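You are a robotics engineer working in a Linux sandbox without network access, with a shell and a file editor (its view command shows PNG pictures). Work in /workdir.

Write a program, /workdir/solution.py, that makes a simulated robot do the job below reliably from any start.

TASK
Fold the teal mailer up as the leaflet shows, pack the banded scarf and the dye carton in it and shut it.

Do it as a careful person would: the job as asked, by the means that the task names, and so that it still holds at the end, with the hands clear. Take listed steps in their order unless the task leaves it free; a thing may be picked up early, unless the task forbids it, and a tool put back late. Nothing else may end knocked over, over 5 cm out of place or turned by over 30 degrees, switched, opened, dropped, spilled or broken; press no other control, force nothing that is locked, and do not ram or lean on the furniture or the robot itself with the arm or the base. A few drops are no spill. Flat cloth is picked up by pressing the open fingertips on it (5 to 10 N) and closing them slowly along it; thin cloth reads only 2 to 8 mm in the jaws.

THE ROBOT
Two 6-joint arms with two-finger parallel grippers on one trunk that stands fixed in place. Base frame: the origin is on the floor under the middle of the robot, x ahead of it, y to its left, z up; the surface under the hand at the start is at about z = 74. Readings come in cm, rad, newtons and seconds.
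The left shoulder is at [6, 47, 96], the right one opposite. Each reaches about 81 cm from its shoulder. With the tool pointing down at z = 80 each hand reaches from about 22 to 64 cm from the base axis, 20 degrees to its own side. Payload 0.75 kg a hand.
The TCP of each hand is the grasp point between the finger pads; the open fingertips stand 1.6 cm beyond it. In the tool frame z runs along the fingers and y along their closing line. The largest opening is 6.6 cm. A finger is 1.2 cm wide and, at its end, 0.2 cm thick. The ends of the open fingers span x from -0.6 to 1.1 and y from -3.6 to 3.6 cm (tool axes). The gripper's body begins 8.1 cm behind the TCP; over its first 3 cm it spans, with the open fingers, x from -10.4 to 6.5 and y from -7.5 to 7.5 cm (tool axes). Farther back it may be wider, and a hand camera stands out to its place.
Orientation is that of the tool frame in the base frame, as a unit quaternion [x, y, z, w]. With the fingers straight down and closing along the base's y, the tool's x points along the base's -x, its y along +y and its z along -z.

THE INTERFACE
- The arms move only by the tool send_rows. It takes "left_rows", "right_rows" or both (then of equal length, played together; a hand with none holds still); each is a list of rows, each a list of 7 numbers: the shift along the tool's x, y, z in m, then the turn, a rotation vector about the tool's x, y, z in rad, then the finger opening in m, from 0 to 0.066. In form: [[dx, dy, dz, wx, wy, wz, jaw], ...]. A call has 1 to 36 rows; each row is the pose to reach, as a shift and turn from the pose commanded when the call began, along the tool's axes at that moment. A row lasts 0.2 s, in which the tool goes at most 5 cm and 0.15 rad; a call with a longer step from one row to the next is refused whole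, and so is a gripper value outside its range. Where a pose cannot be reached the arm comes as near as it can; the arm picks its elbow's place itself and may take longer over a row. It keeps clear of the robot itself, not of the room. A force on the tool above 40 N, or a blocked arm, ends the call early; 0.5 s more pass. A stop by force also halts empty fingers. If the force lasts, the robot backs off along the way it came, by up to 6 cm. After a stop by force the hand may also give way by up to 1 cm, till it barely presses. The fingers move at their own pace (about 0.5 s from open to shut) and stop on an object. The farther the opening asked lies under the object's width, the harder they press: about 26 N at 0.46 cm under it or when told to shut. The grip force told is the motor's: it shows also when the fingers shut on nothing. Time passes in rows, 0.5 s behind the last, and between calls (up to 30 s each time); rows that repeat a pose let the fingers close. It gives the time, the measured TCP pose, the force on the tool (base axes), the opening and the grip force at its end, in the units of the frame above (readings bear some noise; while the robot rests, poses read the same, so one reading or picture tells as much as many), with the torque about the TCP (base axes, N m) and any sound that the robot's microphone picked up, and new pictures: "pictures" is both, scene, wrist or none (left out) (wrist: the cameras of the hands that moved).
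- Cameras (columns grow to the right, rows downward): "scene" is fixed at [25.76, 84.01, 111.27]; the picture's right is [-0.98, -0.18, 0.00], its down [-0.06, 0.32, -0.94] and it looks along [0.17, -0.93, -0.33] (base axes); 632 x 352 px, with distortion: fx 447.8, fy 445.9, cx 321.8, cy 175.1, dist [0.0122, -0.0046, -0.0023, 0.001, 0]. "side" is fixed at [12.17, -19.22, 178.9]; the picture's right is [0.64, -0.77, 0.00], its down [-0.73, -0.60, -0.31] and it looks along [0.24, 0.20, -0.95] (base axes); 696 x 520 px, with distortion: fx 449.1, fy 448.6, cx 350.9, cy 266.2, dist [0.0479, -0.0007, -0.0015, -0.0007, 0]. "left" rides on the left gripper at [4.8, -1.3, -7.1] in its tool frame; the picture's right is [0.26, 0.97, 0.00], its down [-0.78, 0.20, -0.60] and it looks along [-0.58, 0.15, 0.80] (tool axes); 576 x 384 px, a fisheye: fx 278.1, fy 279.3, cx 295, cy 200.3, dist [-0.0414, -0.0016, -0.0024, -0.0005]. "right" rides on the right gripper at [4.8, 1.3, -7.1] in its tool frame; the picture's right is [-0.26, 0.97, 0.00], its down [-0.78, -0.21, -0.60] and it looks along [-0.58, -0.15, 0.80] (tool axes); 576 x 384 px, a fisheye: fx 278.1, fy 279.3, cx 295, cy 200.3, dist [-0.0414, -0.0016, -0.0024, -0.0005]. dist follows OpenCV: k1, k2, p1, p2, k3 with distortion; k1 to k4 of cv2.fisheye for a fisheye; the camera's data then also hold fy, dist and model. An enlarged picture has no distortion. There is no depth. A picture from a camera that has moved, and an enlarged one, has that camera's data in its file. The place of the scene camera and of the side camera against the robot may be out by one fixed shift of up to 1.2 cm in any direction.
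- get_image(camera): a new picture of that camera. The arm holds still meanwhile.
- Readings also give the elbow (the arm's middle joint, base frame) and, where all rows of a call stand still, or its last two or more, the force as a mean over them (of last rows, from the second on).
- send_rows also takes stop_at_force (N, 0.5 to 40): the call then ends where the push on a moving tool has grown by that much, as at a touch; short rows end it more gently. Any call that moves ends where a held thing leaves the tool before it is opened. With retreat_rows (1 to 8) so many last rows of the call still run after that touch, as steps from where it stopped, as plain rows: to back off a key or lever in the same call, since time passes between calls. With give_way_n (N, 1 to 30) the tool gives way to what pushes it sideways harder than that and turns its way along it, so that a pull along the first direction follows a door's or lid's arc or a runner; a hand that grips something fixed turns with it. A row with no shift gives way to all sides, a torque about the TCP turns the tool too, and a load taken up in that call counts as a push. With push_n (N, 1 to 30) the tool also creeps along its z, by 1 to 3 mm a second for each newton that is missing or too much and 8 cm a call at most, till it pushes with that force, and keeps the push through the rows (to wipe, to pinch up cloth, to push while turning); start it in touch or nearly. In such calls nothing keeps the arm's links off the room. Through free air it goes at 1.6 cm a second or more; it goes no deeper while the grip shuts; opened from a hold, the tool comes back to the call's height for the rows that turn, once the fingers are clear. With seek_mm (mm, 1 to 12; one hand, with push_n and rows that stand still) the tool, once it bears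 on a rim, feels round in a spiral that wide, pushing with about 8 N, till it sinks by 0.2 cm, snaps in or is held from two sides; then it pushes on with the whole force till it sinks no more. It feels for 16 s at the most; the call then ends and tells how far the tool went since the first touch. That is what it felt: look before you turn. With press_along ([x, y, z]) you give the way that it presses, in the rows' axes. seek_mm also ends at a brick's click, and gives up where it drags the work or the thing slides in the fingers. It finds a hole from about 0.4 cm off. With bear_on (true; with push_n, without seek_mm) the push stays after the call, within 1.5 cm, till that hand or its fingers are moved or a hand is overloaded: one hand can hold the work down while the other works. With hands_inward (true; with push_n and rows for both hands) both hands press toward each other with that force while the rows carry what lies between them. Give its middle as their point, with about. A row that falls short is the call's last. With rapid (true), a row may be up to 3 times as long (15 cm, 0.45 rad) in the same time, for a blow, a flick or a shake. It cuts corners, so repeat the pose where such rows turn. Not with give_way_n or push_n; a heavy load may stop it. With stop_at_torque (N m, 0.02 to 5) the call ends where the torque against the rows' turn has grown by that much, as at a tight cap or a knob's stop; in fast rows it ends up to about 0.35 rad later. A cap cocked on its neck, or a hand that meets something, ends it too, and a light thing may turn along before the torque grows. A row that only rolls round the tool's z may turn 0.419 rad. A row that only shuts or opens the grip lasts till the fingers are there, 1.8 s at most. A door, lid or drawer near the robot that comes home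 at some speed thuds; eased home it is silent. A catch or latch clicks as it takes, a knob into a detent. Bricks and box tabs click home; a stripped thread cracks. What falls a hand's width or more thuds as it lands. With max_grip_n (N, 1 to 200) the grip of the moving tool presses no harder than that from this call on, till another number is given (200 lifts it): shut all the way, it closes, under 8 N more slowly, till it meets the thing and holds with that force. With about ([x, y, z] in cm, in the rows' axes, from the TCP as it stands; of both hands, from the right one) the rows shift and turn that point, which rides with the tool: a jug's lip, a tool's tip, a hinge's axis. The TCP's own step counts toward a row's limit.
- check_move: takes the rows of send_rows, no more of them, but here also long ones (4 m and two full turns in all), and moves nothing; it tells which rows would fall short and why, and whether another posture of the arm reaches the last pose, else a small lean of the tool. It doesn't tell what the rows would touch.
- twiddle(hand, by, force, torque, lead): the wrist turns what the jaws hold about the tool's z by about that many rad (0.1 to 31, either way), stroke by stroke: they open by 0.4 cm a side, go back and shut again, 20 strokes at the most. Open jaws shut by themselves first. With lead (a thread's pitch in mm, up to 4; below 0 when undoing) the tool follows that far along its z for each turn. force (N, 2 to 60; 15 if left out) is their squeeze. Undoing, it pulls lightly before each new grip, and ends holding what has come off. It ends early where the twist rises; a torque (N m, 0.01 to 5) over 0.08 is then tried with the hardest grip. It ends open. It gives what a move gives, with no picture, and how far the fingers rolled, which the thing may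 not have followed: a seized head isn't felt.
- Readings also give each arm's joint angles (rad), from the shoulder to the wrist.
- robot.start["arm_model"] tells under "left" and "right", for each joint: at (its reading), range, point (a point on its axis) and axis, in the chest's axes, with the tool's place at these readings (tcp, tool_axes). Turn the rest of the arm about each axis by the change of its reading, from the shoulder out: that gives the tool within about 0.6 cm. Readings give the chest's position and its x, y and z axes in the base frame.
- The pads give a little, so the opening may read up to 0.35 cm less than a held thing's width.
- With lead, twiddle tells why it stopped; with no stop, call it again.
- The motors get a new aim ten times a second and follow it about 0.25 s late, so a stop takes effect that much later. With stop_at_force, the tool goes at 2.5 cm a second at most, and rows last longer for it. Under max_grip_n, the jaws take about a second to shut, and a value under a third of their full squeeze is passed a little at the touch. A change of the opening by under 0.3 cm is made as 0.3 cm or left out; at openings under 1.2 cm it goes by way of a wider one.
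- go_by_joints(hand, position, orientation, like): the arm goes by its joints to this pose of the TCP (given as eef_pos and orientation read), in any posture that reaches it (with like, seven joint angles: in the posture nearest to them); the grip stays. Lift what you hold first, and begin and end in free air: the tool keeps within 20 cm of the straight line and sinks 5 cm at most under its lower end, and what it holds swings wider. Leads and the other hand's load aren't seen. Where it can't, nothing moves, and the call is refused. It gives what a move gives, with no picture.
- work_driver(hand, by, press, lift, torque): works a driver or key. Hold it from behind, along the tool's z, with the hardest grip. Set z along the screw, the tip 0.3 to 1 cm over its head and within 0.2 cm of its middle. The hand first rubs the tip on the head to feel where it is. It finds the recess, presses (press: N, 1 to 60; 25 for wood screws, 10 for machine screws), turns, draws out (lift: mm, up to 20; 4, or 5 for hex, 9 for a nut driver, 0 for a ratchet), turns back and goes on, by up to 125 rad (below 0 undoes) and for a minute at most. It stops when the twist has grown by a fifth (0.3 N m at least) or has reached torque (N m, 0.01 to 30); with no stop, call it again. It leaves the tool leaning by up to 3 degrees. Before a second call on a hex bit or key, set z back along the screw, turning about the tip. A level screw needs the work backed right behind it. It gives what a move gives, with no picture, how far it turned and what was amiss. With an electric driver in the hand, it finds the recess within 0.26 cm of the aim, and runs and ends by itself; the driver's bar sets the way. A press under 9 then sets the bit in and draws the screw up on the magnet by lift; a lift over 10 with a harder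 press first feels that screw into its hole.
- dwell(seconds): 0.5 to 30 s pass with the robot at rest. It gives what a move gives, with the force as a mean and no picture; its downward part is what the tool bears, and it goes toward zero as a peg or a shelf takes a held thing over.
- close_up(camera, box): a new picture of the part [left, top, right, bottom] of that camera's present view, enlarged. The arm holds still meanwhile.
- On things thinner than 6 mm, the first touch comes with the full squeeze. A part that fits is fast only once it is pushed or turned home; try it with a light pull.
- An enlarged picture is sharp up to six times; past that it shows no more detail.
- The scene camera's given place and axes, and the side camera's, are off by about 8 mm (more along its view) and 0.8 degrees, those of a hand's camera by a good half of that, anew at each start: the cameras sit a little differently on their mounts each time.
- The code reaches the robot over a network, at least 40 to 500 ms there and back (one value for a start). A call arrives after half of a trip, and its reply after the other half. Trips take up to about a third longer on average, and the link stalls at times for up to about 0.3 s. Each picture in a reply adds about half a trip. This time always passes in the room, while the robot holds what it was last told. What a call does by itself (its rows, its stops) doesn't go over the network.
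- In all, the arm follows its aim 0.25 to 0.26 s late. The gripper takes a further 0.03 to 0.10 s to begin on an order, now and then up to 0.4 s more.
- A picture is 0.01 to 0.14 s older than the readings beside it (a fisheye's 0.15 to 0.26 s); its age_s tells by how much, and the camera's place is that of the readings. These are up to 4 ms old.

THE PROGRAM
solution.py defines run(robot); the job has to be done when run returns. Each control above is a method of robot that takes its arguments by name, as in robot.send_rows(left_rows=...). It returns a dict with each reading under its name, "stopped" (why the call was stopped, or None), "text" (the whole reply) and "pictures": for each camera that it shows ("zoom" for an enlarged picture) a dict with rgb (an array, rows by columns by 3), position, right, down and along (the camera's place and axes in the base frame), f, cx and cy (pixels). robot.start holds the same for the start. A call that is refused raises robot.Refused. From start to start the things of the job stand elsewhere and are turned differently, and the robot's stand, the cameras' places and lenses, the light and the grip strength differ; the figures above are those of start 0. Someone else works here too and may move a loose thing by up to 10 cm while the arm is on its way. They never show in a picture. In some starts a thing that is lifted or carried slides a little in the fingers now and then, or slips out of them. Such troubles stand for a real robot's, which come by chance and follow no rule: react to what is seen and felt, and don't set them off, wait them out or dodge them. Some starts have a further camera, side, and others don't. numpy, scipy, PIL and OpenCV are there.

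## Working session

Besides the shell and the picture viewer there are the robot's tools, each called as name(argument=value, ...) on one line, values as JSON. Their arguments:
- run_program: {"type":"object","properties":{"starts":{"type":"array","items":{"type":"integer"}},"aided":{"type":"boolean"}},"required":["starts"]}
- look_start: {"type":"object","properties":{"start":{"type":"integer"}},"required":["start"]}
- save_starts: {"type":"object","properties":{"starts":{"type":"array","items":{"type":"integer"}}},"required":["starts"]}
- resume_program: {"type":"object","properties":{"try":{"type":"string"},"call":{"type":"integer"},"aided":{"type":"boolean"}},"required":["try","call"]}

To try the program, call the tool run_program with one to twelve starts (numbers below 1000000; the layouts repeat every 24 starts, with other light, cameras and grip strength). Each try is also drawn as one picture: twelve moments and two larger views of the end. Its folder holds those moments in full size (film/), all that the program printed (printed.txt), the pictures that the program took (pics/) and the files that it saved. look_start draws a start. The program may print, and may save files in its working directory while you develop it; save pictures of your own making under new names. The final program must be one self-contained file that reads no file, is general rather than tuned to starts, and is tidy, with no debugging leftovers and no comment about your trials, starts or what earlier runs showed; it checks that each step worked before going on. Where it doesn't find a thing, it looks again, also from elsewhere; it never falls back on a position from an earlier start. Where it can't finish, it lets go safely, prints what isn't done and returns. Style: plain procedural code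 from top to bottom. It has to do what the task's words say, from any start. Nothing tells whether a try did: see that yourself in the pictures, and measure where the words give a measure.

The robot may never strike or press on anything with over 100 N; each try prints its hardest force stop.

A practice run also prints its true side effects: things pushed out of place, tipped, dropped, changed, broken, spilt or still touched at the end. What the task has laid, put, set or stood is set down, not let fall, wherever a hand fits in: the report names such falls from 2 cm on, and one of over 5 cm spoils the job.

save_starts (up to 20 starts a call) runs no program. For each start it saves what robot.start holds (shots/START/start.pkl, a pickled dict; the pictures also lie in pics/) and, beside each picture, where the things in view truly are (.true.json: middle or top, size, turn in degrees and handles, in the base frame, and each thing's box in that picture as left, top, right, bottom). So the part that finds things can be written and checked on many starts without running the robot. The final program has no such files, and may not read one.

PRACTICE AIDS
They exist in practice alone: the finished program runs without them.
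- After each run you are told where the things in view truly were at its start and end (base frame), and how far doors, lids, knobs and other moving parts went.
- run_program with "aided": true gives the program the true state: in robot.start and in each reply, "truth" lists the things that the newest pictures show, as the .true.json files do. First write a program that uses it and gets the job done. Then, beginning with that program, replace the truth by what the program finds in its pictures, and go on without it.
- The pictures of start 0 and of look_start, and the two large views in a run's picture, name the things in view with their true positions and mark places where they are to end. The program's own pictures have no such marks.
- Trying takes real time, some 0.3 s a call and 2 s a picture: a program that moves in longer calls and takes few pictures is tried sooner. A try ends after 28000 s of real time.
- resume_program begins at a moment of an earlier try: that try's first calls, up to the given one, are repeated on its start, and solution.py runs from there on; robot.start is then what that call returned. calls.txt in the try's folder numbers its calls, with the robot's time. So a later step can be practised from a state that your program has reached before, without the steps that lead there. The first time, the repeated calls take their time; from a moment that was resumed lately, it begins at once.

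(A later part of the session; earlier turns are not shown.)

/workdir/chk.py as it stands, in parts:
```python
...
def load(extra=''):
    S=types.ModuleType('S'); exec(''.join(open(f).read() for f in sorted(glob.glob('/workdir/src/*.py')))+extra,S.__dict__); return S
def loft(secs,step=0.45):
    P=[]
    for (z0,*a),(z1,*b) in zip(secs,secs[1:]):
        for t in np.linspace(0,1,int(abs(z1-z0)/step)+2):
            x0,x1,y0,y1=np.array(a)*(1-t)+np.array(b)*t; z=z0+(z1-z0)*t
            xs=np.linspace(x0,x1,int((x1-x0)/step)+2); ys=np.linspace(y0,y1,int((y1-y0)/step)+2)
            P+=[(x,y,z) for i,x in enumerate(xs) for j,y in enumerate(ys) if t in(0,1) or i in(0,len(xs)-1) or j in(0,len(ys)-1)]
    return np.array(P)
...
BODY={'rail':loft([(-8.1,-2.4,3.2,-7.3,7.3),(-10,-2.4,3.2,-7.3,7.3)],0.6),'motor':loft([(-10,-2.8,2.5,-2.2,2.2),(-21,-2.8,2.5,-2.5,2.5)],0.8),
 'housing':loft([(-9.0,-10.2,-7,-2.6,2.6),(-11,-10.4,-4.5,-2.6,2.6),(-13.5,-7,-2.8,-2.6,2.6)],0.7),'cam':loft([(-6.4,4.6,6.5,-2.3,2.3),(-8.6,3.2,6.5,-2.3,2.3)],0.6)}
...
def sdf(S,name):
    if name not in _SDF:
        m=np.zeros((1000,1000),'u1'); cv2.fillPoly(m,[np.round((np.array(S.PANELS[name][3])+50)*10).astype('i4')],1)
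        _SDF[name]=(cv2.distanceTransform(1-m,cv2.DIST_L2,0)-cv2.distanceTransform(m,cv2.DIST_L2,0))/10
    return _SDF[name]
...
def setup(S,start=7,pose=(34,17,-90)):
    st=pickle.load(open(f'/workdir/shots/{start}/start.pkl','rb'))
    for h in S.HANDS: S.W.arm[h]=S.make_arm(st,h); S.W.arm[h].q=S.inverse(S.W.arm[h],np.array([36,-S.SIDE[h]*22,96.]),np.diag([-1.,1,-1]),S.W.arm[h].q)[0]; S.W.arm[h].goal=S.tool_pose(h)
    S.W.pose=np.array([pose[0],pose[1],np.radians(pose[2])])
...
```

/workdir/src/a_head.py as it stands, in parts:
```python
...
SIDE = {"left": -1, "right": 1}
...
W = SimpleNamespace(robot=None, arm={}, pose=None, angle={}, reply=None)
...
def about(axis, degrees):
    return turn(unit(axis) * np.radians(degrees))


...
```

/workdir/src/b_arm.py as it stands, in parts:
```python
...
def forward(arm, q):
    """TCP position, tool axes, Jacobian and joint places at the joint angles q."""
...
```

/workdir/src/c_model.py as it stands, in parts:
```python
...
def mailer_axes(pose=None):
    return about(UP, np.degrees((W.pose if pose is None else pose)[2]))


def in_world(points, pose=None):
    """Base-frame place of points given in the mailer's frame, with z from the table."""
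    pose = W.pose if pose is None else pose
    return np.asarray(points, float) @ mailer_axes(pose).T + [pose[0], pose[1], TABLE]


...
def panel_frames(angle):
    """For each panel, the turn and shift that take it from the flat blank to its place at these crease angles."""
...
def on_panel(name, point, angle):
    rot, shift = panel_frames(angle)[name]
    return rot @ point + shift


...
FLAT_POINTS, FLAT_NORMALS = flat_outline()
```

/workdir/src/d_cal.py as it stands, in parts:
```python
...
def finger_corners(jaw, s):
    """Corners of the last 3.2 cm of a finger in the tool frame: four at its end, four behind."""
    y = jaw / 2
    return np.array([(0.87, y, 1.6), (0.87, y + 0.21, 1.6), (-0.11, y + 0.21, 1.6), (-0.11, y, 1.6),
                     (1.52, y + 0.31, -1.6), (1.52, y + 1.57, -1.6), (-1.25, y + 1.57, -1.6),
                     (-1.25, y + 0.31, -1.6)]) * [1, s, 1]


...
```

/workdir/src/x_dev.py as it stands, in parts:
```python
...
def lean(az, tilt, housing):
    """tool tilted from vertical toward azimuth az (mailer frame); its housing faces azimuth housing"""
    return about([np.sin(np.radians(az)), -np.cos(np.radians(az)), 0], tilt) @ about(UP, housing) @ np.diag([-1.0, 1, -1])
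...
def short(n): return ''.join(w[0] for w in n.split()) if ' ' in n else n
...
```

```bash
cd /workdir && cat > st0.py <<'E'
from chk import *
import json
S=load()
B=[]
for i in range(24):
    T={}
    for f in glob.glob(f'shots/{i}/pics/*.true.json'):
        d=json.load(open(f)); d=d if isinstance(d,list) else d.get('things',d)
        for t in d: T[t['name']]=t
    B.append(T)
print(B[0]['goods board'], B[0]['banded scarf'], B[0]['dye carton'], [k for k in B[0] if 'mailer' not in k])
def rect(t):
    c=np.array(t['centre'][:2]); a=np.radians(t['yaw']); s=t['size']; R=np.array([[np.cos(a),-np.sin(a)],[np.sin(a),np.cos(a)]])
    return (np.array([[-1,-1],[1,-1],[1,1],[-1,1]])*s[:2]/2@R.T+c).astype('f4')
for x0,yaw in ((34,-90),(38,-90),(34,-100),(38,-100),(34,-110),(38,-110)):
    o=[]
    for T in B:
        if 'goods board' not in T: o.append(-99); continue
        r=rect(T['goods board']); y=25
        while y>-5:
            P=S.in_world(S.FLAT_POINTS[::4],np.array([x0,y,np.radians(yaw)]))[:,:2]
            if max(cv2.pointPolygonTest(r,tuple(map(float,p)),True) for p in P)>-1.5: break
            y-=0.5
        o.append(y+.5)
    print(x0,yaw,sorted(o)[::-1])
pickle.dump(B,open('truth0.pkl','wb'))
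E
python3 st0.py
```

```text
{'name': 'goods board', 'centre': [46.1, -34.2, 74.4], 'size': [16.0, 22.0, 0.9], 'yaw': 143.0, 'tilt': 0, 'foot_top_z': [74.0, 74.9], 'box': [21, 61, 107, 162]} {'name': 'banded scarf', 'centre': [43.2, -38.2, 75.8], 'size': [11.4, 5.4, 1.9], 'yaw': 147.0, 'tilt': 0, 'foot_top_z': [74.9, 76.8], 'box': [26, 101, 59, 163]} {'name': 'dye carton', 'centre': [49.1, -30.1, 75.8], 'size': [9.0, 5.2, 1.8], 'yaw': 138.0, 'tilt': 0, 'foot_top_z': [74.9, 76.7], 'box': [64, 143, 74, 151]} ['banded scarf', 'dye carton', 'goods board']
34 -90 [21.0, 20.0, 17.5, 11.0, 10.5, 9.5, 8.5, 6.5, 6.0, 2.0, 1.5, 1.0, 0.0, -0.5, -2.0, -2.0, -3.5, -4.5, -99, -99, -99, -99, -99, -99]
38 -90 [20.5, 20.5, 20.5, 12.5, 11.0, 10.5, 8.0, 6.5, 6.5, 4.0, 3.5, 3.0, 3.0, 2.5, 2.0, -0.5, -2.0, -2.0, -99, -99, -99, -99, -99, -99]
34 -100 [21.0, 16.0, 14.5, 10.0, 9.0, 8.0, 7.0, 3.5, 3.5, 2.0, 0.5, 0.0, -1.0, -1.5, -2.0, -2.5, -2.5, -3.5, -99, -99, -99, -99, -99, -99]
38 -100 [20.5, 20.0, 18.5, 11.5, 11.0, 10.0, 7.5, 7.0, 6.5, 2.5, 1.5, 1.5, 1.0, 0.0, -1.0, -1.5, -2.0, -3.5, -99, -99, -99, -99, -99, -99]
34 -110 [18.5, 17.5, 15.0, 11.0, 8.5, 6.5, 5.5, 3.0, 2.5, 2.0, 0.5, 0.5, 0.0, 0.0, 0.0, -1.0, -4.5, -4.5, -99, -99, -99, -99, -99, -99]
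38 -110 [21.0, 19.0, 15.0, 12.0, 10.0, 8.0, 7.0, 6.0, 3.5, 2.0, 1.5, 1.5, 0.0, -1.5, -2.0, -2.0, -2.0, -2.5, -99, -99, -99, -99, -99, -99]
```

```bash
cd /workdir && python3 - <<'E'
from chk import *
S=load(); setup(S,7)
np.set_printoptions(precision=3,suppress=True)
for h in S.HANDS:
    a=S.W.arm[h]
    q=np.zeros(6); p,R,J,pts=S.forward(a,q); print(h,p,R,J[3:].T,pts,np.degrees(a.range),sep='\n')
E
```

```text
left
[ 11.947  47.004 175.976]
[[ 1.     0.001 -0.001]
 [-0.001  1.    -0.   ]
 [ 0.001  0.     1.   ]]
[[ 0.  0. -1.]
 [-0.  1.  0.]
 [-0.  1.  0.]
 [ 0.  0. -1.]
 [-0.  1.  0.]
 [ 0.  0. -1.]]
[[  6.     47.     91.19 ]
 [  6.     47.     96.   ]
 [ 11.955  46.998 126.004]
 [ 11.958  47.006 146.002]
 [ 11.959  46.999 156.004]
 [ 11.958  46.997 166.475]]
[[-175.  175.]
 [-104.   70.]
 [   2.  178.]
 [-175.  175.]
 [-105.  126.]
 [-175.  175.]]
right
[ 11.957 -47.004 175.978]
[[ 1.    -0.001 -0.001]
 [ 0.001  1.     0.   ]
 [ 0.001 -0.     1.   ]]
[[ 0.  0.  1.]
 [-0.  1.  0.]
 [-0.  1.  0.]
 [ 0.  0.  1.]
 [-0.  1.  0.]
 [ 0. -0.  1.]]
[[  6.    -47.     91.2  ]
 [  6.    -47.     96.   ]
 [ 11.955 -47.003 126.004]
 [ 11.957 -47.003 145.999]
 [ 11.963 -46.997 156.006]
 [ 11.96  -46.999 166.477]]
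[[-175.  175.]
 [-104.   70.]
 [   2.  178.]
 [-175.  175.]
 [-105.  126.]
 [-175.  175.]]
```

```bash
cd /workdir && cat > plan.py <<'E'
"""orientation planner: DP over (az,tilt,housing) for given tip keyframes"""
from chk import *
from scipy.spatial.transform import Rotation as Ro
S=load()
G=np.array([(a,t,h) for t in np.arange(0,91,7.5) for a in (range(-180,180,15) if t else [0]) for h in range(-180,180,15)])
RG=np.array([S.lean(*g) for g in G]); QG=Ro.from_matrix(RG).as_quat()
FC=loft([(1.6,-0.11,0.87,0,0.21),(-2.3,-1.5,1.66,0.38,1.87),(-3.6,-2.0,2.9,0.5,2.3),(-4.9,-2.5,2.9,0.6,2.4),(-5.4,-1.9,2.0,0.65,2.3),(-8.1,-1.9,2.0,0.9,2.2)],0.9)
def thin(P,d):
    _,i=np.unique(np.round(P/d),axis=0,return_index=True); return P[i]
FC=thin(FC,0.7); FC=np.vstack([FC,S.finger_corners(0,1)[:4]])
BC={k:thin(v,1.9) for k,v in BODY.items()}
def ik(hand,p,R):
    s=S.SIDE[hand]; w=p-19.97*R[:,:,2]-[6,-47*s,96]; a=np.arctan2(w[:,1],w[:,0]); r=np.hypot(w[:,0],w[:,1]); d=np.hypot(r,w[:,2]); L1=30.585; L2=30
    al=np.arccos(np.clip((L1**2+d**2-L2**2)/(2*L1*d),-1,1)); be=np.arccos(np.clip((L1**2+L2**2-d**2)/(2*L1*L2),-1,1))
    up=np.arctan2(r,w[:,2])-al; q2=up-0.196; q23=up+np.pi-be; q3=q23-q2
    M=Ro.from_euler('ZY',np.c_[a,q23]).as_matrix().transpose(0,2,1)@R
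    q5=np.arccos(np.clip(M[:,2,2],-1,1)); q4=np.arctan2(M[:,1,2],M[:,0,2]); q6=np.arctan2(M[:,2,1],-M[:,2,0]); wr=lambda x:(x+np.pi)%(2*np.pi)-np.pi
    A=np.degrees(np.c_[s*a,q2,q3,s*q4,q5,s*q6]); B=np.degrees(np.c_[s*a,q2,q3,s*wr(q4+np.pi),-q5,s*wr(q6+np.pi)])
    return A,B,d
def ok(q,d): return (d<59.6)&(q[:,1]>-98)&(q[:,1]<67)&(q[:,2]<172)&(abs(q[:,3])<165)&(q[:,4]>-98)&(q[:,4]<118)&(abs(q[:,4])>12)&(abs(q[:,5])<165)
def pdist(P,angle,skip=()):
    fr=S.panel_frames(angle); best=np.full(P.shape[:-1],9.,'f4'); who=np.zeros(P.shape[:-1],'i1')
    for k,n in enumerate(S.PANELS):
        if n in skip: continue
        R,t=fr[n]; q=(P-t.astype('f4'))@R.astype('f4'); h=np.abs(q[...,2]-0.15)-0.15; m=h<3
        ij=np.clip(np.round((q[m][:,:2]+50)*10).astype(int),0,999); d=sdf(S,n)[ij[:,1],ij[:,0]]; hm=h[m]
        v=np.full(best.shape,9.,'f4'); v[m]=np.where((d<0)&(hm<0),np.maximum(d,hm),np.hypot(np.maximum(d,0),np.maximum(hm,0)))
        who[v<best]=k; best=np.minimum(best,v)
    who[P[...,2]<best]=len(S.PANELS); return np.minimum(best,P[...,2]),who
NAMES=[S.short(n) for n in S.PANELS]+['table','HAND','bench']
def body(R,p,jaw,point):
    T=np.vstack([(FC+[0,jaw/2,0])*[1,s,1] for s in (1,-1)]+list(BC.values())); return (T-point)@R.T+p
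def grip_point(k): return np.array(k.get('point',[0.38,k.get('s',0)*(k['jaw']/2+0.1),1.6]))
def evaluate(k,R,stages,bm=1.5):
    jaw=k['jaw']; pt=grip_point(k)
    T=np.vstack([(FC+[0,jaw/2,0])*[1,s,1] for s in (1,-1)]+list(BC.values())); nf=2*len(FC)
    part=['f+']*len(FC)+['f-']*len(FC)+sum([[n]*len(v) for n,v in BC.items()],[])
    mg=np.r_[np.clip(0.16*(np.linalg.norm(T[:nf]-pt,axis=1)-2.2),-0.3,0.7),np.full(len(T)-nf,bm)]
    if k.get('both'): mg[:nf]=np.clip(0.16*(1.6-T[:nf,2]-2.2),-0.3,0.7)
    P=(np.einsum('nij,pj->npi',R,T-pt)+k['p']).astype('f4'); d,who=pdist(P,k['angle'],k.get('skip',())); sl=d-mg
    if k.get('other') is not None:
        d2=cKDTree(k['other']).query(P[:,::3].reshape(-1,3),distance_upper_bound=6)[0].reshape(len(R),-1)-3
        m=d2<sl[:,::3]; who[:,::3][m]=len(S.PANELS)+1; sl[:,::3]=np.minimum(sl[:,::3],d2)
    for st in stages:
        a=np.radians(st[2]); x=st[0]+np.cos(a)*P[...,0]-np.sin(a)*P[...,1]; b=np.hypot(np.maximum(x-18,0),np.maximum(P[...,2]-9,0))-1.5
        who[b<sl]=len(S.PANELS)+2; sl=np.minimum(sl,b)
    i=sl.argmin(1); n=np.arange(len(R)); return sl[n,i],[f'{part[a]}/{NAMES[b]}' for a,b in zip(i,who[n,i])]
def plan(hand,keys,stages,smooth=1.0,cap=0.3,maxrot=50,top=1):
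    prev=None; back=[]; info=[]
    for k in keys:
        idx=np.arange(len(G))
        if 'cons' in k: idx=idx[k['cons'](RG,G)]
        qs=[[],[]]; good=np.ones((2,len(idx)),bool)
        for st in stages:
            pose=np.array([st[0],st[1],np.radians(st[2])]); Rw=S.mailer_axes(pose)@RG[idx]; p=S.in_world(k['p'],pose)-Rw@grip_point(k)
            A,B,d=ik(hand,p,Rw); good&=[ok(A,d),ok(B,d)]; qs[0].append(A); qs[1].append(B)
        use=good.any(0); sl=np.full(len(idx),-9.); why=np.array(['']*len(idx),object)
        if not use.any(): print('no IK',k['p']); return
        sl[use],why[use]=evaluate(k,RG[idx[use]],stages)
        b,j=np.nonzero(good&(sl>min(-1.0,sl.max()-1)))
        q=np.array(qs)[b,:,j]; cost=(cap-np.minimum(sl[j],cap))**2*4+np.maximum(0,25-abs(q[:,:,4]).min(1))**2/400+(k['pref'](RG[idx[j]],G[idx[j]]) if 'pref' in k else 0)
        o=np.argsort(cost)[:2500]; j,q,cost=j[o],q[o],cost[o]
        if prev:
            ang=np.degrees(2*np.arccos(np.clip(abs(QG[idx[j]]@prev[0].T),0,1))); dq=np.max([abs(q[:,None,s,c]-prev[1][None,:,s,c]) for s in range(len(stages)) for c in (3,5)],0)
            tot=prev[2][None]+smooth*(ang/40)**2+50*(ang>maxrot)+(np.maximum(dq-45,0)/15)**2+50*(np.sign(q[:,None,0,4])!=np.sign(prev[1][None,:,0,4]))
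            back.append(tot.argmin(1)); cost=cost+tot.min(1)
        prev=(QG[idx[j]],q,cost); info.append((idx[j],sl[j],why[j],q))
    i=prev[2].argmin(); print('cost',round(prev[2][i],2)); out=[]
    for n in range(len(keys)-1,-1,-1):
        out.append([x[i] for x in info[n]]); i=back[n-1][i] if n else 0
    for k,(g,sl,why,q) in zip(keys,out[::-1]): print(f"  {k.get('tag',''):6s} p {np.round(k['p'],1)} lean{tuple(G[g].tolist())} slack {sl:.1f} {why} q456",*[x[3:].round().astype(int) for x in q])
    return [RG[o[0]] for o in out[::-1]]
def check(hand,keys,Rs,stages):
    for k,R in zip(keys,Rs):
        sl,why=evaluate(k,R[None],stages); o=''
        for st in stages:
            pose=np.array([st[0],st[1],np.radians(st[2])]); Rw=S.mailer_axes(pose)@R[None]; A,B,d=ik(hand,S.in_world(k['p'],pose)-Rw@grip_point(k),Rw); o+=f' | {A[0,3:].round().astype(int)} d{d[0]:.0f}'
        print(f"  {k.get('tag',''):6s} p {np.round(k['p'],1)} slack {sl[0]:.1f} {why[0]}{o}")
def hand_pts(p,R,jaw,s=0): return body(R,np.array(p),jaw,np.array([0.38,s*(jaw/2+0.1),1.6]))
def onp(name,x,y,angle,z=0.0): return S.on_panel(name,np.array([x,y,z]),angle)
E
cat > p1.py <<'E'
from plan import *
import time; t=time.time()
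ST=[(34,10,-90),(33,20,-90)]
two=lambda R,G:abs(R[:,2,1])<0.06
print('holder stage 2')
for X,j in ((17.5,6.6),(20,6.6),(21,6.6)):
    plan('right',[dict(p=np.array([X,0,0.3]),jaw=j,both=True,angle={'back':b},cons=two) for b in (100,125,150)],ST,smooth=100,cap=1.5)
print('holder stage 1')
for p,j in (((5.5,-2.5),6.6),((5.5,-3),3),((6,-3.5),0)):
    plan('right',[dict(p=np.array([*p,0.3]),jaw=j,both=True,angle={'back':b},cons=two if j else lambda R,G:G[:,1]<50) for b in (0,95)],ST,smooth=100,cap=1.5)
print(time.time()-t)
print('pusher')
K=[]
for phi,r in ((45,8),(70,6.5),(95,5.4),(120,5.4),(135,5.4),(150,5.4)):
    a={'back':phi,'left wing':6}; K.append(dict(tag=str(phi),p=onp('back',-7,5.65+r,a,-0.1),jaw=6.0,s=1,angle=a))
plan('left',K,ST,cap=1.0)
check('left',K[2:],[S.about(S.X_,p[0])@S.about(S.UP,-p[2])@S.lean(0,90-p[1],90)@S.about(S.UP,-p[3]) for p in ((95,-16,15,20),(120,-25,15,35),(135,-30,15,43),(150,-35,15,50))],ST)
E
python3 p1.py
```

```text
holder stage 2
cost 17.33
         p [17.5  0.   0.3] lean(-150.0, 37.5, -150.0) slack 0.3 f+/ri q456 [  53   49 -119] [  49   50 -103]
         p [17.5  0.   0.3] lean(-150.0, 37.5, -150.0) slack 0.3 f+/ri q456 [  53   49 -119] [  49   50 -103]
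         p [17.5  0.   0.3] lean(-150.0, 37.5, -150.0) slack 0.3 f+/ri q456 [  53   49 -119] [  49   50 -103]
cost 17.33
         p [20.   0.   0.3] lean(-120.0, 37.5, -120.0) slack 0.3 f-/ri q456 [  37   70 -131] [  38   76 -117]
         p [20.   0.   0.3] lean(-120.0, 37.5, -120.0) slack 0.3 f-/ri q456 [  37   70 -131] [  38   76 -117]
         p [20.   0.   0.3] lean(-120.0, 37.5, -120.0) slack 0.3 f-/ri q456 [  37   70 -131] [  38   76 -117]
cost 15.88
         p [21.   0.   0.3] lean(150.0, 7.5, 135.0) slack 0.3 f+/ri q456 [ 2 37  5] [ 0 49 14]
         p [21.   0.   0.3] lean(150.0, 7.5, 135.0) slack 0.3 f+/ri q456 [ 2 37  5] [ 0 49 14]
         p [21.   0.   0.3] lean(150.0, 7.5, 135.0) slack 0.3 f+/ri q456 [ 2 37  5] [ 0 49 14]
holder stage 1
cost 11.55
         p [ 5.5 -2.5  0.3] lean(120.0, 37.5, 120.0) slack 0.3 f+/base q456 [-58  29  90] [-39  44  70]
         p [ 5.5 -2.5  0.3] lean(120.0, 37.5, 120.0) slack 0.3 f+/base q456 [-58  29  90] [-39  44  70]
cost 12.6
         p [ 5.5 -3.   0.3] lean(120.0, 30.0, 120.0) slack 0.2 f+/base q456 [-38  32  70] [-27  52  58]
         p [ 5.5 -3.   0.3] lean(120.0, 30.0, 120.0) slack 0.2 f+/base q456 [-38  32  70] [-27  52  58]
cost 12.4
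         p [ 6.  -3.5  0.3] lean(120.0, 37.5, 105.0) slack 0.3 f+/base q456 [-60  29 108] [-41  43  88]
         p [ 6.  -3.5  0.3] lean(120.0, 37.5, 105.0) slack 0.3 f+/base q456 [-60  29 108] [-41  43  88]
1.5943973064422607
pusher
cost 13.71
  45     p [-7.  11.5  5.6] lean(-15.0, 82.5, 30.0) slack 0.3 f+/lid q456 [  83   85 -101] [  72   92 -106]
  70     p [-7.   8.1  6.2] lean(-30.0, 82.5, 0.0) slack 0.3 f+/back q456 [  72   94 -115] [  61   99 -121]
  95     p [-7.   5.4  5.6] lean(-60.0, 82.5, -45.0) slack 0.2 f-/lw q456 [  55  115 -125] [  43  116 -137]
  120    p [-7.   3.2  5. ] lean(-90.0, 60.0, -75.0) slack 0.4 f+/back q456 [  28  117 -136] [  18  110 -149]
  135    p [-7.   2.   4.1] lean(-90.0, 45.0, -75.0) slack 0.4 f+/back q456 [  22   97 -139] [  15   91 -149]
  150    p [-7.   1.1  3.1] lean(-90.0, 30.0, -75.0) slack 0.4 f+/back q456 [  17   77 -138] [  13   71 -148]
  95     p [-7.   5.4  5.6] slack 0.1 f+/back | [  83   76 -135] d38 | [  70   81 -140] d36
  120    p [-7.   3.2  5. ] slack -0.8 f-/lw | [  81   67 -142] d36 | [  68   72 -148] d33
  135    p [-7.   2.   4.1] slack -0.8 f-/lw | [  84   59 -148] d34 | [  70   64 -154] d31
  150    p [-7.   1.1  3.1] slack -0.8 f-/lw | [  91   50 -158] d31 | [  78   55 -165] d28
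```

```bash
cd /workdir && python3 - <<'E'
s=open('plan.py').read()
s=s.replace("sl=d-mg\n","sl=d-mg\n    near=mg<0.15; sl[:,near]=np.where(sl[:,near]<0,3*sl[:,near],9); sl[:,:nf]*=np.where(sl[:,:nf]>0,2.5,1)\n")
s=s.replace("np.clip(0.16*(np.linalg.norm(T[:nf]-pt,axis=1)-2.2),-0.3,0.7)","np.clip(0.16*(np.linalg.norm(T[:nf]-pt,axis=1)-2.2),-0.25,0.7)")
s=s.replace("cap=0.3,","cap=1.0,").replace("(cap-np.minimum(sl[j],cap))**2*4","(cap-np.minimum(sl[j],cap))**2+np.minimum(sl[j],0)**2*8")
open('plan.py','w').write(s)
E
cat > p1.py <<'E'
from plan import *
ST=[(34,10,-90),(33,20,-90)]
two=lambda R,G:abs(R[:,2,1])<0.02
print('holder stage 2')
for X,j in ((17.5,6.6),(20,6.6)):
    plan('right',[dict(p=np.array([X,0,0.3]),jaw=j,both=True,angle={'back':b},cons=two) for b in (100,125,150)],ST,smooth=100,cap=2)
print('holder stage 1')
for p,j in (((5.5,-2.5),6.6),((6,-3.5),0)):
    plan('right',[dict(p=np.array([*p,0.3]),jaw=j,both=True,angle={'back':b},cons=two if j else lambda R,G:G[:,1]<50) for b in (0,95)],ST,smooth=100,cap=1.5)
for X in (-7,-3,1):
  print('pusher',X)
  K=[]
  for phi,r in ((40,5.6),(65,5.4),(90,5.4),(110,5.4),(130,5.4),(152,5.4)):
    a={'back':phi,'left wing':6}; K.append(dict(tag=str(phi),p=onp('back',X,5.65+r,a,-0.3),jaw=0,s=0,angle=a))
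  plan('left',K,ST,cap=1.0)
E
python3 p1.py
```

```text
holder stage 2
cost 0.0
         p [17.5  0.   0.3] lean(-150.0, 30.0, 30.0) slack 2.2 cam/rw q456 [43 46 70] [38 50 87]
         p [17.5  0.   0.3] lean(-150.0, 30.0, 30.0) slack 1.9 cam/rw q456 [43 46 70] [38 50 87]
         p [17.5  0.   0.3] lean(-150.0, 30.0, 30.0) slack 2.7 housing/table q456 [43 46 70] [38 50 87]
cost 0.0
         p [20.   0.   0.3] lean(-150.0, 30.0, 30.0) slack 2.7 housing/table q456 [-136  -45 -114] [-140  -48  -97]
         p [20.   0.   0.3] lean(-150.0, 30.0, 30.0) slack 2.7 housing/table q456 [-136  -45 -114] [-140  -48  -97]
         p [20.   0.   0.3] lean(-150.0, 30.0, 30.0) slack 2.7 housing/table q456 [-136  -45 -114] [-140  -48  -97]
holder stage 1
cost 1.01
         p [ 5.5 -2.5  0.3] lean(120.0, 30.0, 120.0) slack 1.1 rail/bench q456 [ 143  -32 -111] [ 154  -52 -123]
         p [ 5.5 -2.5  0.3] lean(120.0, 30.0, 120.0) slack 0.6 housing/lid q456 [ 143  -32 -111] [ 154  -52 -123]
cost 0.26
         p [ 6.  -3.5  0.3] lean(120.0, 30.0, 105.0) slack 1.2 cam/bench q456 [-39  32  87] [-28  50  75]
         p [ 6.  -3.5  0.3] lean(120.0, 30.0, 105.0) slack 1.1 housing/rw q456 [-39  32  87] [-28  50  75]
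pusher -7
cost 6.71
  40     p [-7.  10.2  3.4] lean(30.0, 52.5, 15.0) slack 0.9 f+/lw q456 [-50 -34   8] [-63 -42   6]
  65     p [-7.   8.3  4.9] lean(0.0, 75.0, 15.0) slack -0.5 f+/lw q456 [-83 -71  39] [-96 -76  35]
  90     p [-7.   6.1  5.6] lean(-45.0, 67.5, -15.0) slack 1.2 rail/lw q456 [-124  -93   73] [-133  -96   63]
  110    p [-7.   4.2  5.4] lean(-45.0, 60.0, -15.0) slack 3.1 f-/lbe q456 [-128  -85   72] [-135  -87   62]
  130    p [-7.   2.5  4.6] lean(-45.0, 52.5, -15.0) slack 4.1 f-/lbe q456 [-131  -77   72] [-138  -79   62]
  152    p [-7.   1.1  3.1] lean(-45.0, 45.0, -15.0) slack 4.0 cam/table q456 [-134  -68   73] [-140  -69   63]
pusher -3
cost 12.17
  40     p [-3.  10.2  3.4] lean(105.0, 30.0, 165.0) slack 4.5 f-/lid q456 [-41  45 156] [-52  33 163]
  65     p [-3.   8.3  4.9] lean(105.0, 30.0, 165.0) slack 1.2 rail/tuck q456 [-41  46 158] [-51  34 163]
  90     p [-3.   6.1  5.6] lean(-180.0, 7.5, -180.0) slack -0.9 cam/lid q456 [ -6  67 139] [ -7  56 133]
  110    p [-3.   4.2  5.4] lean(-105.0, 30.0, -180.0) slack 1.4 rail/lid q456 [ 13  97 129] [  9  86 119]
  130    p [-3.   2.5  4.6] lean(-105.0, 30.0, -180.0) slack 5.7 f+/lid q456 [ 13  93 129] [  9  82 120]
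  152    p [-3.   1.1  3.1] lean(-105.0, 30.0, -180.0) slack 6.1 rail/table q456 [ 13  89 129] [ 10  78 120]
pusher 1
cost 12.17
  40     p [ 1.  10.2  3.4] lean(105.0, 30.0, 165.0) slack 4.5 f-/lid q456 [-38  50 154] [-48  37 161]
  65     p [1.  8.3 4.9] lean(105.0, 30.0, 165.0) slack 1.2 rail/tuck q456 [-38  51 156] [-47  39 162]
  90     p [1.  6.1 5.6] lean(-180.0, 7.5, -180.0) slack -0.9 cam/lid q456 [ -5  72 142] [ -6  59 136]
  110    p [1.  4.2 5.4] lean(-105.0, 30.0, -180.0) slack 1.4 rail/lid q456 [ 14 104 134] [ 10  89 123]
  130    p [1.  2.5 4.6] lean(-105.0, 30.0, -180.0) slack 5.7 f+/lid q456 [ 15  99 134] [ 11  85 124]
  152    p [1.  1.1 3.1] lean(-105.0, 30.0, -180.0) slack 6.1 rail/table q456 [ 15  95 133] [ 12  82 124]
```

```bash
cd /workdir && cat >> plan.py <<'E'
def outer_side(name,angle,deg=12):
    n=S.panel_frames(angle)[name][0][:,2]
    return lambda R,G:R[:,:,2]@n>np.sin(np.radians(deg))
E
cat > p1.py <<'E'
from plan import *
ST=[(34,10,-90),(33,20,-90)]
for X in (-7,-4):
  print('pusher',X)
  K=[]
  for phi,r in ((38,5.6),(65,5.4),(90,5.4),(110,5.4),(130,5.4),(152,5.4)):
    a={'back':phi,'left wing':6}; K.append(dict(tag=str(phi),p=onp('back',X,5.65+r,a,-0.3),jaw=0,s=0,angle=a,cons=outer_side('back',a,15)))
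  plan('left',K,ST,cap=1.0)
E
python3 p1.py
```

```text
pusher -7
no IK [-7.   10.34  3.24]
pusher -4
no IK [-4.   10.34  3.24]
```

```bash
cd /workdir && cat > p1.py <<'E'
from plan import *
ST=[(34,10,-90),(33,20,-90)]
for X,j in ((-8,6.6),(-7,6.6)):
  print('pusher',X)
  K=[]
  for phi,r in ((50,5.6),(70,5.4),(90,5.4),(100,5.4),(110,5.4),(120,5.4),(130,5.4),(140,5.4),(150,5.4)):
    a={'back':phi,'left wing':6}; n=S.panel_frames(a)['back'][0][:,2]
    K.append(dict(tag=str(phi),p=onp('back',X,5.65+r,a,-0.1),jaw=j,s=1,angle=a,cons=(lambda R,G,n=n,phi=phi:(R[:,:,2]@n>-0.03)&(R[:,:,1]@n<-(0.7 if phi<95 else -1)))))
  plan('left',K,ST,cap=1.0,maxrot=26)
E
python3 p1.py
```

```text
pusher -8
cost 0.87
  50     p [-8.   9.4  4.3] lean(-30.0, 75.0, 0.0) slack 0.5 rail/lw q456 [  67   89 -113] [  57   94 -120]
  70     p [-8.   7.7  5.1] lean(-45.0, 75.0, -15.0) slack 1.4 rail/lw q456 [  58  100 -111] [  48  103 -120]
  90     p [-8.   5.9  5.6] lean(-45.0, 75.0, -30.0) slack 1.5 cam/table q456 [  57   97 -130] [  47  101 -138]
  100    p [-8.   5.   5.5] lean(-60.0, 67.5, -45.0) slack 1.5 f-/lw q456 [  46  103 -129] [  36  103 -139]
  110    p [-8.   4.   5.3] lean(-75.0, 60.0, -60.0) slack 2.4 f-/lw q456 [  34  106 -132] [  25  104 -144]
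  120    p [-8.   3.2  5. ] lean(-75.0, 60.0, -60.0) slack 2.5 f-/lw q456 [  34  105 -133] [  25  102 -144]
  130    p [-8.   2.4  4.4] lean(-75.0, 60.0, -60.0) slack 2.4 f-/lw q456 [  34  103 -134] [  25  100 -145]
  140    p [-8.   1.7  3.8] lean(-75.0, 60.0, -60.0) slack 2.2 f-/lw q456 [  34  101 -135] [  25   99 -146]
  150    p [-8.   1.1  3.1] lean(-75.0, 60.0, -60.0) slack 1.6 cam/table q456 [  34  100 -136] [  25   97 -146]
pusher -7
cost 1.71
  50     p [-7.   9.4  4.3] lean(-45.0, 82.5, -15.0) slack -0.0 rail/table q456 [  63  107 -108] [  53  110 -117]
  70     p [-7.   7.7  5.1] lean(-45.0, 75.0, -30.0) slack 1.1 cam/table q456 [  58   99 -126] [  48  102 -135]
  90     p [-7.   5.9  5.6] lean(-45.0, 67.5, -45.0) slack 1.7 cam/table q456 [  54   91 -143] [  45   94 -152]
  100    p [-7.   5.   5.5] lean(-45.0, 67.5, -45.0) slack 1.6 cam/table q456 [  55   90 -144] [  45   93 -153]
  110    p [-7.   4.   5.3] lean(-60.0, 60.0, -60.0) slack 2.4 f-/lw q456 [  42   95 -144] [  34   95 -154]
  120    p [-7.   3.2  5. ] lean(-60.0, 60.0, -60.0) slack 2.2 f-/lw q456 [  43   93 -145] [  34   93 -155]
  130    p [-7.   2.4  4.4] lean(-60.0, 60.0, -60.0) slack 1.7 f-/lw q456 [  43   92 -146] [  34   92 -156]
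  140    p [-7.   1.7  3.8] lean(-60.0, 60.0, -60.0) slack 1.2 f-/lw q456 [  43   90 -147] [  34   90 -157]
  150    p [-7.   1.1  3.1] lean(-75.0, 60.0, -60.0) slack 1.1 f-/lw q456 [  35  100 -135] [  26   97 -145]
```

```bash
cd /workdir && cat >> plan.py <<'E'
def params(R):
    z=R[:,2]; t=np.degrees(np.arccos(-z[2])); az=np.degrees(np.arctan2(z[1],z[0])); M=S.lean(az,t,0).T@R
    return round(az),round(t),round(np.degrees(np.arctan2(-M[1,0],M[0,0])))
E
cat > p1.py <<'E'
from plan import *
for p in [(0,33,0,0),(10,25,5,0),(25,10,10,0),(45,0,15,0),(70,-8,15,5),(100,-16,15,20)]:
    R=S.about(S.X_,p[0])@S.about(S.UP,-p[2])@S.lean(0,90-p[1],90)@S.about(S.UP,-p[3]); q=params(R); print(p,q,abs(S.lean(*q)-R).max().round(2))
ST=[(38,10,-90),(38,20,-90)]
print('front holder')
L=hand_pts((-4,-1,3),S.lean(90,25,180),6,1)
for p in ((6.5,2.5),(7.5,2),(5,2.5)):
    plan('right',[dict(p=np.array([*p,0.3]),jaw=0,both=True,angle={'back':85,'front':b},cons=lambda R,G:G[:,1]<50) for b in (90,120,152)],ST,smooth=100,cap=1.5)
H=hand_pts((6.5,2.5,0.3),S.lean(165,45,90),0)
K=[]
for phi,r in ((0,6.9),(30,6.2),(60,6.1),(90,5.3),(120,5.3),(152,5.3)):
    a={'back':85,'front':phi}; K.append(dict(tag=str(phi),p=onp('front',-4,-5.65-r,a,-0.1 if phi else 0),jaw=6,s=1,angle=a,other=H))
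for ho in (180,):
  for s in (1,-1):
    print(s,S.lean(90,10,ho)[:,1]*s)
check('left',K,[S.lean(90,t,180) for t in (10,10,12,20,25,25)],ST)
E
python3 p1.py
```

```text
(0, 33, 0, 0) (0, 57, 90) 0.0
(10, 25, 5, 0) (0, 65, 79) 0.01
(25, 10, 10, 0) (-5, 77, 60) 0.0
(45, 0, 15, 0) (-11, 79, 35) 0.01
(70, -8, 15, 5) (-13, 79, 14) 0.01
(100, -16, 15, 20) (-14, 73, 0) 0.0
front holder
cost 20.25
         p [6.5 2.5 0.3] lean(135.0, 37.5, -90.0) slack -0.1 rail/rfe q456 [-40  13 -85] [ -22   32 -100]
         p [6.5 2.5 0.3] lean(135.0, 37.5, -90.0) slack -0.8 f+/rfe q456 [-40  13 -85] [ -22   32 -100]
         p [6.5 2.5 0.3] lean(135.0, 37.5, -90.0) slack -0.6 f+/rfe q456 [-40  13 -85] [ -22   32 -100]
cost 11.99
         p [7.5 2.  0.3] lean(165.0, 37.5, -30.0) slack -0.2 rail/rw q456 [ 54  18 122] [ 24  28 159]
         p [7.5 2.  0.3] lean(165.0, 37.5, -30.0) slack -0.2 rail/rw q456 [ 54  18 122] [ 24  28 159]
         p [7.5 2.  0.3] lean(165.0, 37.5, -30.0) slack -0.4 f-/rfe q456 [ 54  18 122] [ 24  28 159]
cost 40.54
         p [5.  2.5 0.3] lean(165.0, 45.0, -45.0) slack -1.0 housing/rfe q456 [ 83  17 110] [ 36  22 164]
         p [5.  2.5 0.3] lean(165.0, 45.0, -45.0) slack -0.9 housing/ri q456 [ 83  17 110] [ 36  22 164]
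         p [5.  2.5 0.3] lean(165.0, 45.0, -45.0) slack -0.9 housing/ri q456 [ 83  17 110] [ 36  22 164]
1 [-0.   -0.98 -0.17]
-1 [0.   0.98 0.17]
  0      p [ -4.  -12.6   0. ] slack 0.1 rail/bench | [-16  33 163] d38 | [-20  22 159] d29
  30     p [ -4.  -11.1   3. ] slack 2.9 rail/bench | [-14  38 159] d38 | [-16  29 152] d30
  60     p [-4.  -8.9  5.3] slack 5.8 rail/bench | [-15  42 157] d39 | [-16  33 149] d32
  90     p [-4.  -5.9  5.4] slack 5.3 f+/front | [-27  39 167] d39 | [-31  29 162] d32
  120    p [-4.  -3.2  4.9] slack 6.6 f+/front | [-36  36 173] d40 | [-43  26 172] d32
  152    p [-4.  -1.1  2.9] slack 1.1 rail/lid | [-37  34 172] d41 | [-46  23 173] d33
```

```bash
cd /workdir && cat > p1.py <<'E'
from plan import *
ST=[(38,10,-90),(38,20,-90)]
print('front holder')
for p in ((6.5,3.5),(7.5,3.5),(7.5,4.3)):
    plan('right',[dict(p=np.array([*p,0.3]),jaw=0,both=True,angle={'back':55,'front':b},cons=lambda R,G:G[:,1]<50,other=hand_pts(q,S.lean(90,10,0),6,-1)) for b,q in ((90,(-6,-6,5.4)),(120,(-6,-3,4.9)),(152,(-6,-1,2.9)))],ST,smooth=100,cap=1.5)
H=hand_pts((7.5,3.5,0.3),S.lean(165,45,90),0)
K=[]
for phi,r in ((0,6.9),(30,6.2),(60,6.1),(90,5.3),(120,5.3),(152,5.3)):
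    a={'back':55,'front':phi}; K.append(dict(tag=str(phi),p=onp('front',-6,-5.65-r,a,-0.1 if phi else 0),jaw=6,s=-1,angle=a,other=H))
check('left',K,[S.lean(90,t,0) for t in (8,8,10,15,15,15)],ST)
print('stage 2')
K=[];Rs=[]
for phi,r,l in ((45,5.6,(-11,79,35)),(70,5.4,(-25,76,5)),(90,5.4,(-40,70,-28)),(110,5.4,(-60,60,-58)),(130,5.4,(-63,60,-60)),(150,5.4,(-68,58,-62))):
    a={'back':phi,'left wing':6,'front':86}; K.append(dict(tag=str(phi),p=onp('back',-7.3,5.65+r,a,-0.1),jaw=6.6,s=1,angle=a)); Rs.append(S.lean(*l))
check('left',K,Rs,ST+[(34,20,-90)])
E
python3 p1.py
```

```text
front holder
cost 7.11
         p [6.5 3.5 0.3] lean(165.0, 37.5, -30.0) slack -0.1 rail/rfe q456 [ 48  21 128] [ 22  32 161]
         p [6.5 3.5 0.3] lean(165.0, 37.5, -30.0) slack 0.3 rail/rfe q456 [ 48  21 128] [ 22  32 161]
         p [6.5 3.5 0.3] lean(165.0, 37.5, -30.0) slack -0.2 f-/rfe q456 [ 48  21 128] [ 22  32 161]
cost 2.68
         p [7.5 3.5 0.3] lean(165.0, 37.5, -45.0) slack 0.9 housing/ri q456 [-129  -20  -40] [-157  -30   -6]
         p [7.5 3.5 0.3] lean(165.0, 37.5, -45.0) slack 0.9 housing/ri q456 [-129  -20  -40] [-157  -30   -6]
         p [7.5 3.5 0.3] lean(165.0, 37.5, -45.0) slack 0.1 f-/rfe q456 [-129  -20  -40] [-157  -30   -6]
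cost 1.97
         p [7.5 4.3 0.3] lean(165.0, 37.5, -45.0) slack 0.9 housing/ri q456 [-130  -21  -39] [-157  -32   -6]
         p [7.5 4.3 0.3] lean(165.0, 37.5, -45.0) slack 0.9 housing/ri q456 [-130  -21  -39] [-157  -32   -6]
         p [7.5 4.3 0.3] lean(165.0, 37.5, -45.0) slack 0.4 rail/HAND q456 [-130  -21  -39] [-157  -32   -6]
  0      p [ -6.  -12.6   0. ] slack -0.1 f+/front | [-13  33 -22] d37 | [-16  22 -28] d29
  30     p [ -6.  -11.1   3. ] slack 3.0 rail/bench | [-11  38 -25] d38 | [-12  29 -34] d30
  60     p [-6.  -8.9  5.3] slack 5.9 rail/bench | [-12  42 -27] d39 | [-13  33 -36] d31
  90     p [-6.  -5.9  5.4] slack 5.2 f-/front | [-19  40 -23] d40 | [-20  31 -31] d32
  120    p [-6.  -3.2  4.9] slack 6.2 f-/front | [-18  40 -27] d41 | [-19  31 -35] d34
  152    p [-6.  -1.1  2.9] slack 2.1 housing/HAND | [-18  38 -29] d42 | [-19  28 -37] d36
stage 2
  45     p [-7.3  9.8  3.9] slack -0.1 f+/lbe | [ 84  81 -99] d46 | [  74   87 -102] d45 | [  74   86 -108] d41
  70     p [-7.3  7.7  5.1] slack 0.8 rail/lw | [  71   87 -111] d48 | [  62   94 -116] d47 | [  62   91 -122] d43
  90     p [-7.3  5.9  5.6] slack 2.0 cam/lbe | [  58   94 -127] d50 | [  49   99 -134] d49 | [  49   94 -139] d45
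  110    p [-7.3  4.   5.3] slack 2.5 f-/lw | [  42  101 -138] d54 | [  34  102 -148] d51 | [  33   96 -152] d47
  130    p [-7.3  2.4  4.4] slack 2.0 f-/lw | [  40  100 -140] d53 | [  32  101 -150] d50 | [  32   95 -153] d46
  150    p [-7.3  1.1  3.1] slack 1.2 f-/lw | [  37   99 -140] d53 | [  28   99 -150] d50 | [  29   93 -152] d46
```

```bash
cd /workdir && cat > p1.py <<'E'
from plan import *
ST=[(38,10,-90),(38,20,-90)]
print('front holder')
for p in ((7.5,0),(7.5,2),(7.5,3.5)):
  for lo,hi in ((90,180),(-60,90),(-180,-60)):
    plan('right',[dict(p=np.array([*p,0.3]),jaw=0,both=True,angle={'back':55,'front':b},cons=lambda R,G:(G[:,1]<50)&(G[:,2]>=lo)&(G[:,2]<hi),other=hand_pts(q,S.lean(90,10,0),6,-1)) for b,q in ((90,(-6.5,-6,5.4)),)],ST,smooth=100,cap=1.5)
print('back holder')
for p in ((7.5,-2),(7,-4)):
  for lo,hi in ((90,180),(-60,90),(-180,-60)):
    plan('right',[dict(p=np.array([*p,0.3]),jaw=0,both=True,angle={'back':b},cons=lambda R,G:(G[:,1]<50)&(G[:,2]>=lo)&(G[:,2]<hi)) for b in (95,)],[(34,10,-90),(33,20,-90)],smooth=100,cap=1.5)
E
python3 p1.py | grep -v cost
```

```text
front holder
         p [7.5 0.  0.3] lean(-180.0, 37.5, 165.0) slack 0.8 rail/rfe q456 [ 54  30 -70] [ 34  38 -42]
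         p [7.5 0.  0.3] lean(-180.0, 30.0, -60.0) slack 1.9 rail/HAND q456 [-144  -33   -7] [-158  -47   15]
         p [7.5 0.  0.3] lean(-180.0, 30.0, -90.0) slack 1.7 rail/HAND q456 [  36   33 -156] [  22   47 -135]
         p [7.5 2.  0.3] lean(-180.0, 37.5, 150.0) slack 0.9 rail/rw q456 [ 51  32 -53] [ 33  42 -26]
         p [7.5 2.  0.3] lean(-180.0, 37.5, -60.0) slack 1.5 cam/rbe q456 [-127  -31  -25] [-146  -40    2]
         p [7.5 2.  0.3] lean(165.0, 30.0, -90.0) slack 1.6 housing/rfe q456 [  27   26 -150] [  13   42 -129]
         p [7.5 3.5 0.3] lean(165.0, 37.5, 135.0) slack 1.1 rail/rfe q456 [ 48  21 -37] [22 32 -5]
         p [7.5 3.5 0.3] lean(165.0, 37.5, 60.0) slack 1.1 cam/rfe q456 [50 21 36] [23 32 69]
         p [7.5 3.5 0.3] lean(165.0, 37.5, -120.0) slack 1.1 cam/rbe q456 [  49   20 -143] [  23   31 -110]
back holder
         p [ 7.5 -2.   0.3] lean(105.0, 37.5, 90.0) slack 1.6 cam/bench q456 [-55  39 115] [-41  56  97]
         p [ 7.5 -2.   0.3] lean(105.0, 37.5, 75.0) slack 1.5 cam/bench q456 [-55  39 130] [-41  55 113]
         p [ 7.5 -2.   0.3] lean(120.0, 22.5, -180.0) slack 1.2 rail/bench q456 [-23  37  -6] [-18  58 -10]
         p [ 7.  -4.   0.3] lean(120.0, 30.0, 105.0) slack 0.7 cam/bench q456 [-41  30  89] [-29  48  77]
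         p [ 7.  -4.   0.3] lean(165.0, 22.5, 45.0) slack 1.4 rail/lid q456 [11 27 98] [  4  43 110]
         p [ 7.  -4.   0.3] lean(165.0, 30.0, -135.0) slack 1.3 housing/bench q456 [ 24  16 -94] [  7  29 -72]
```

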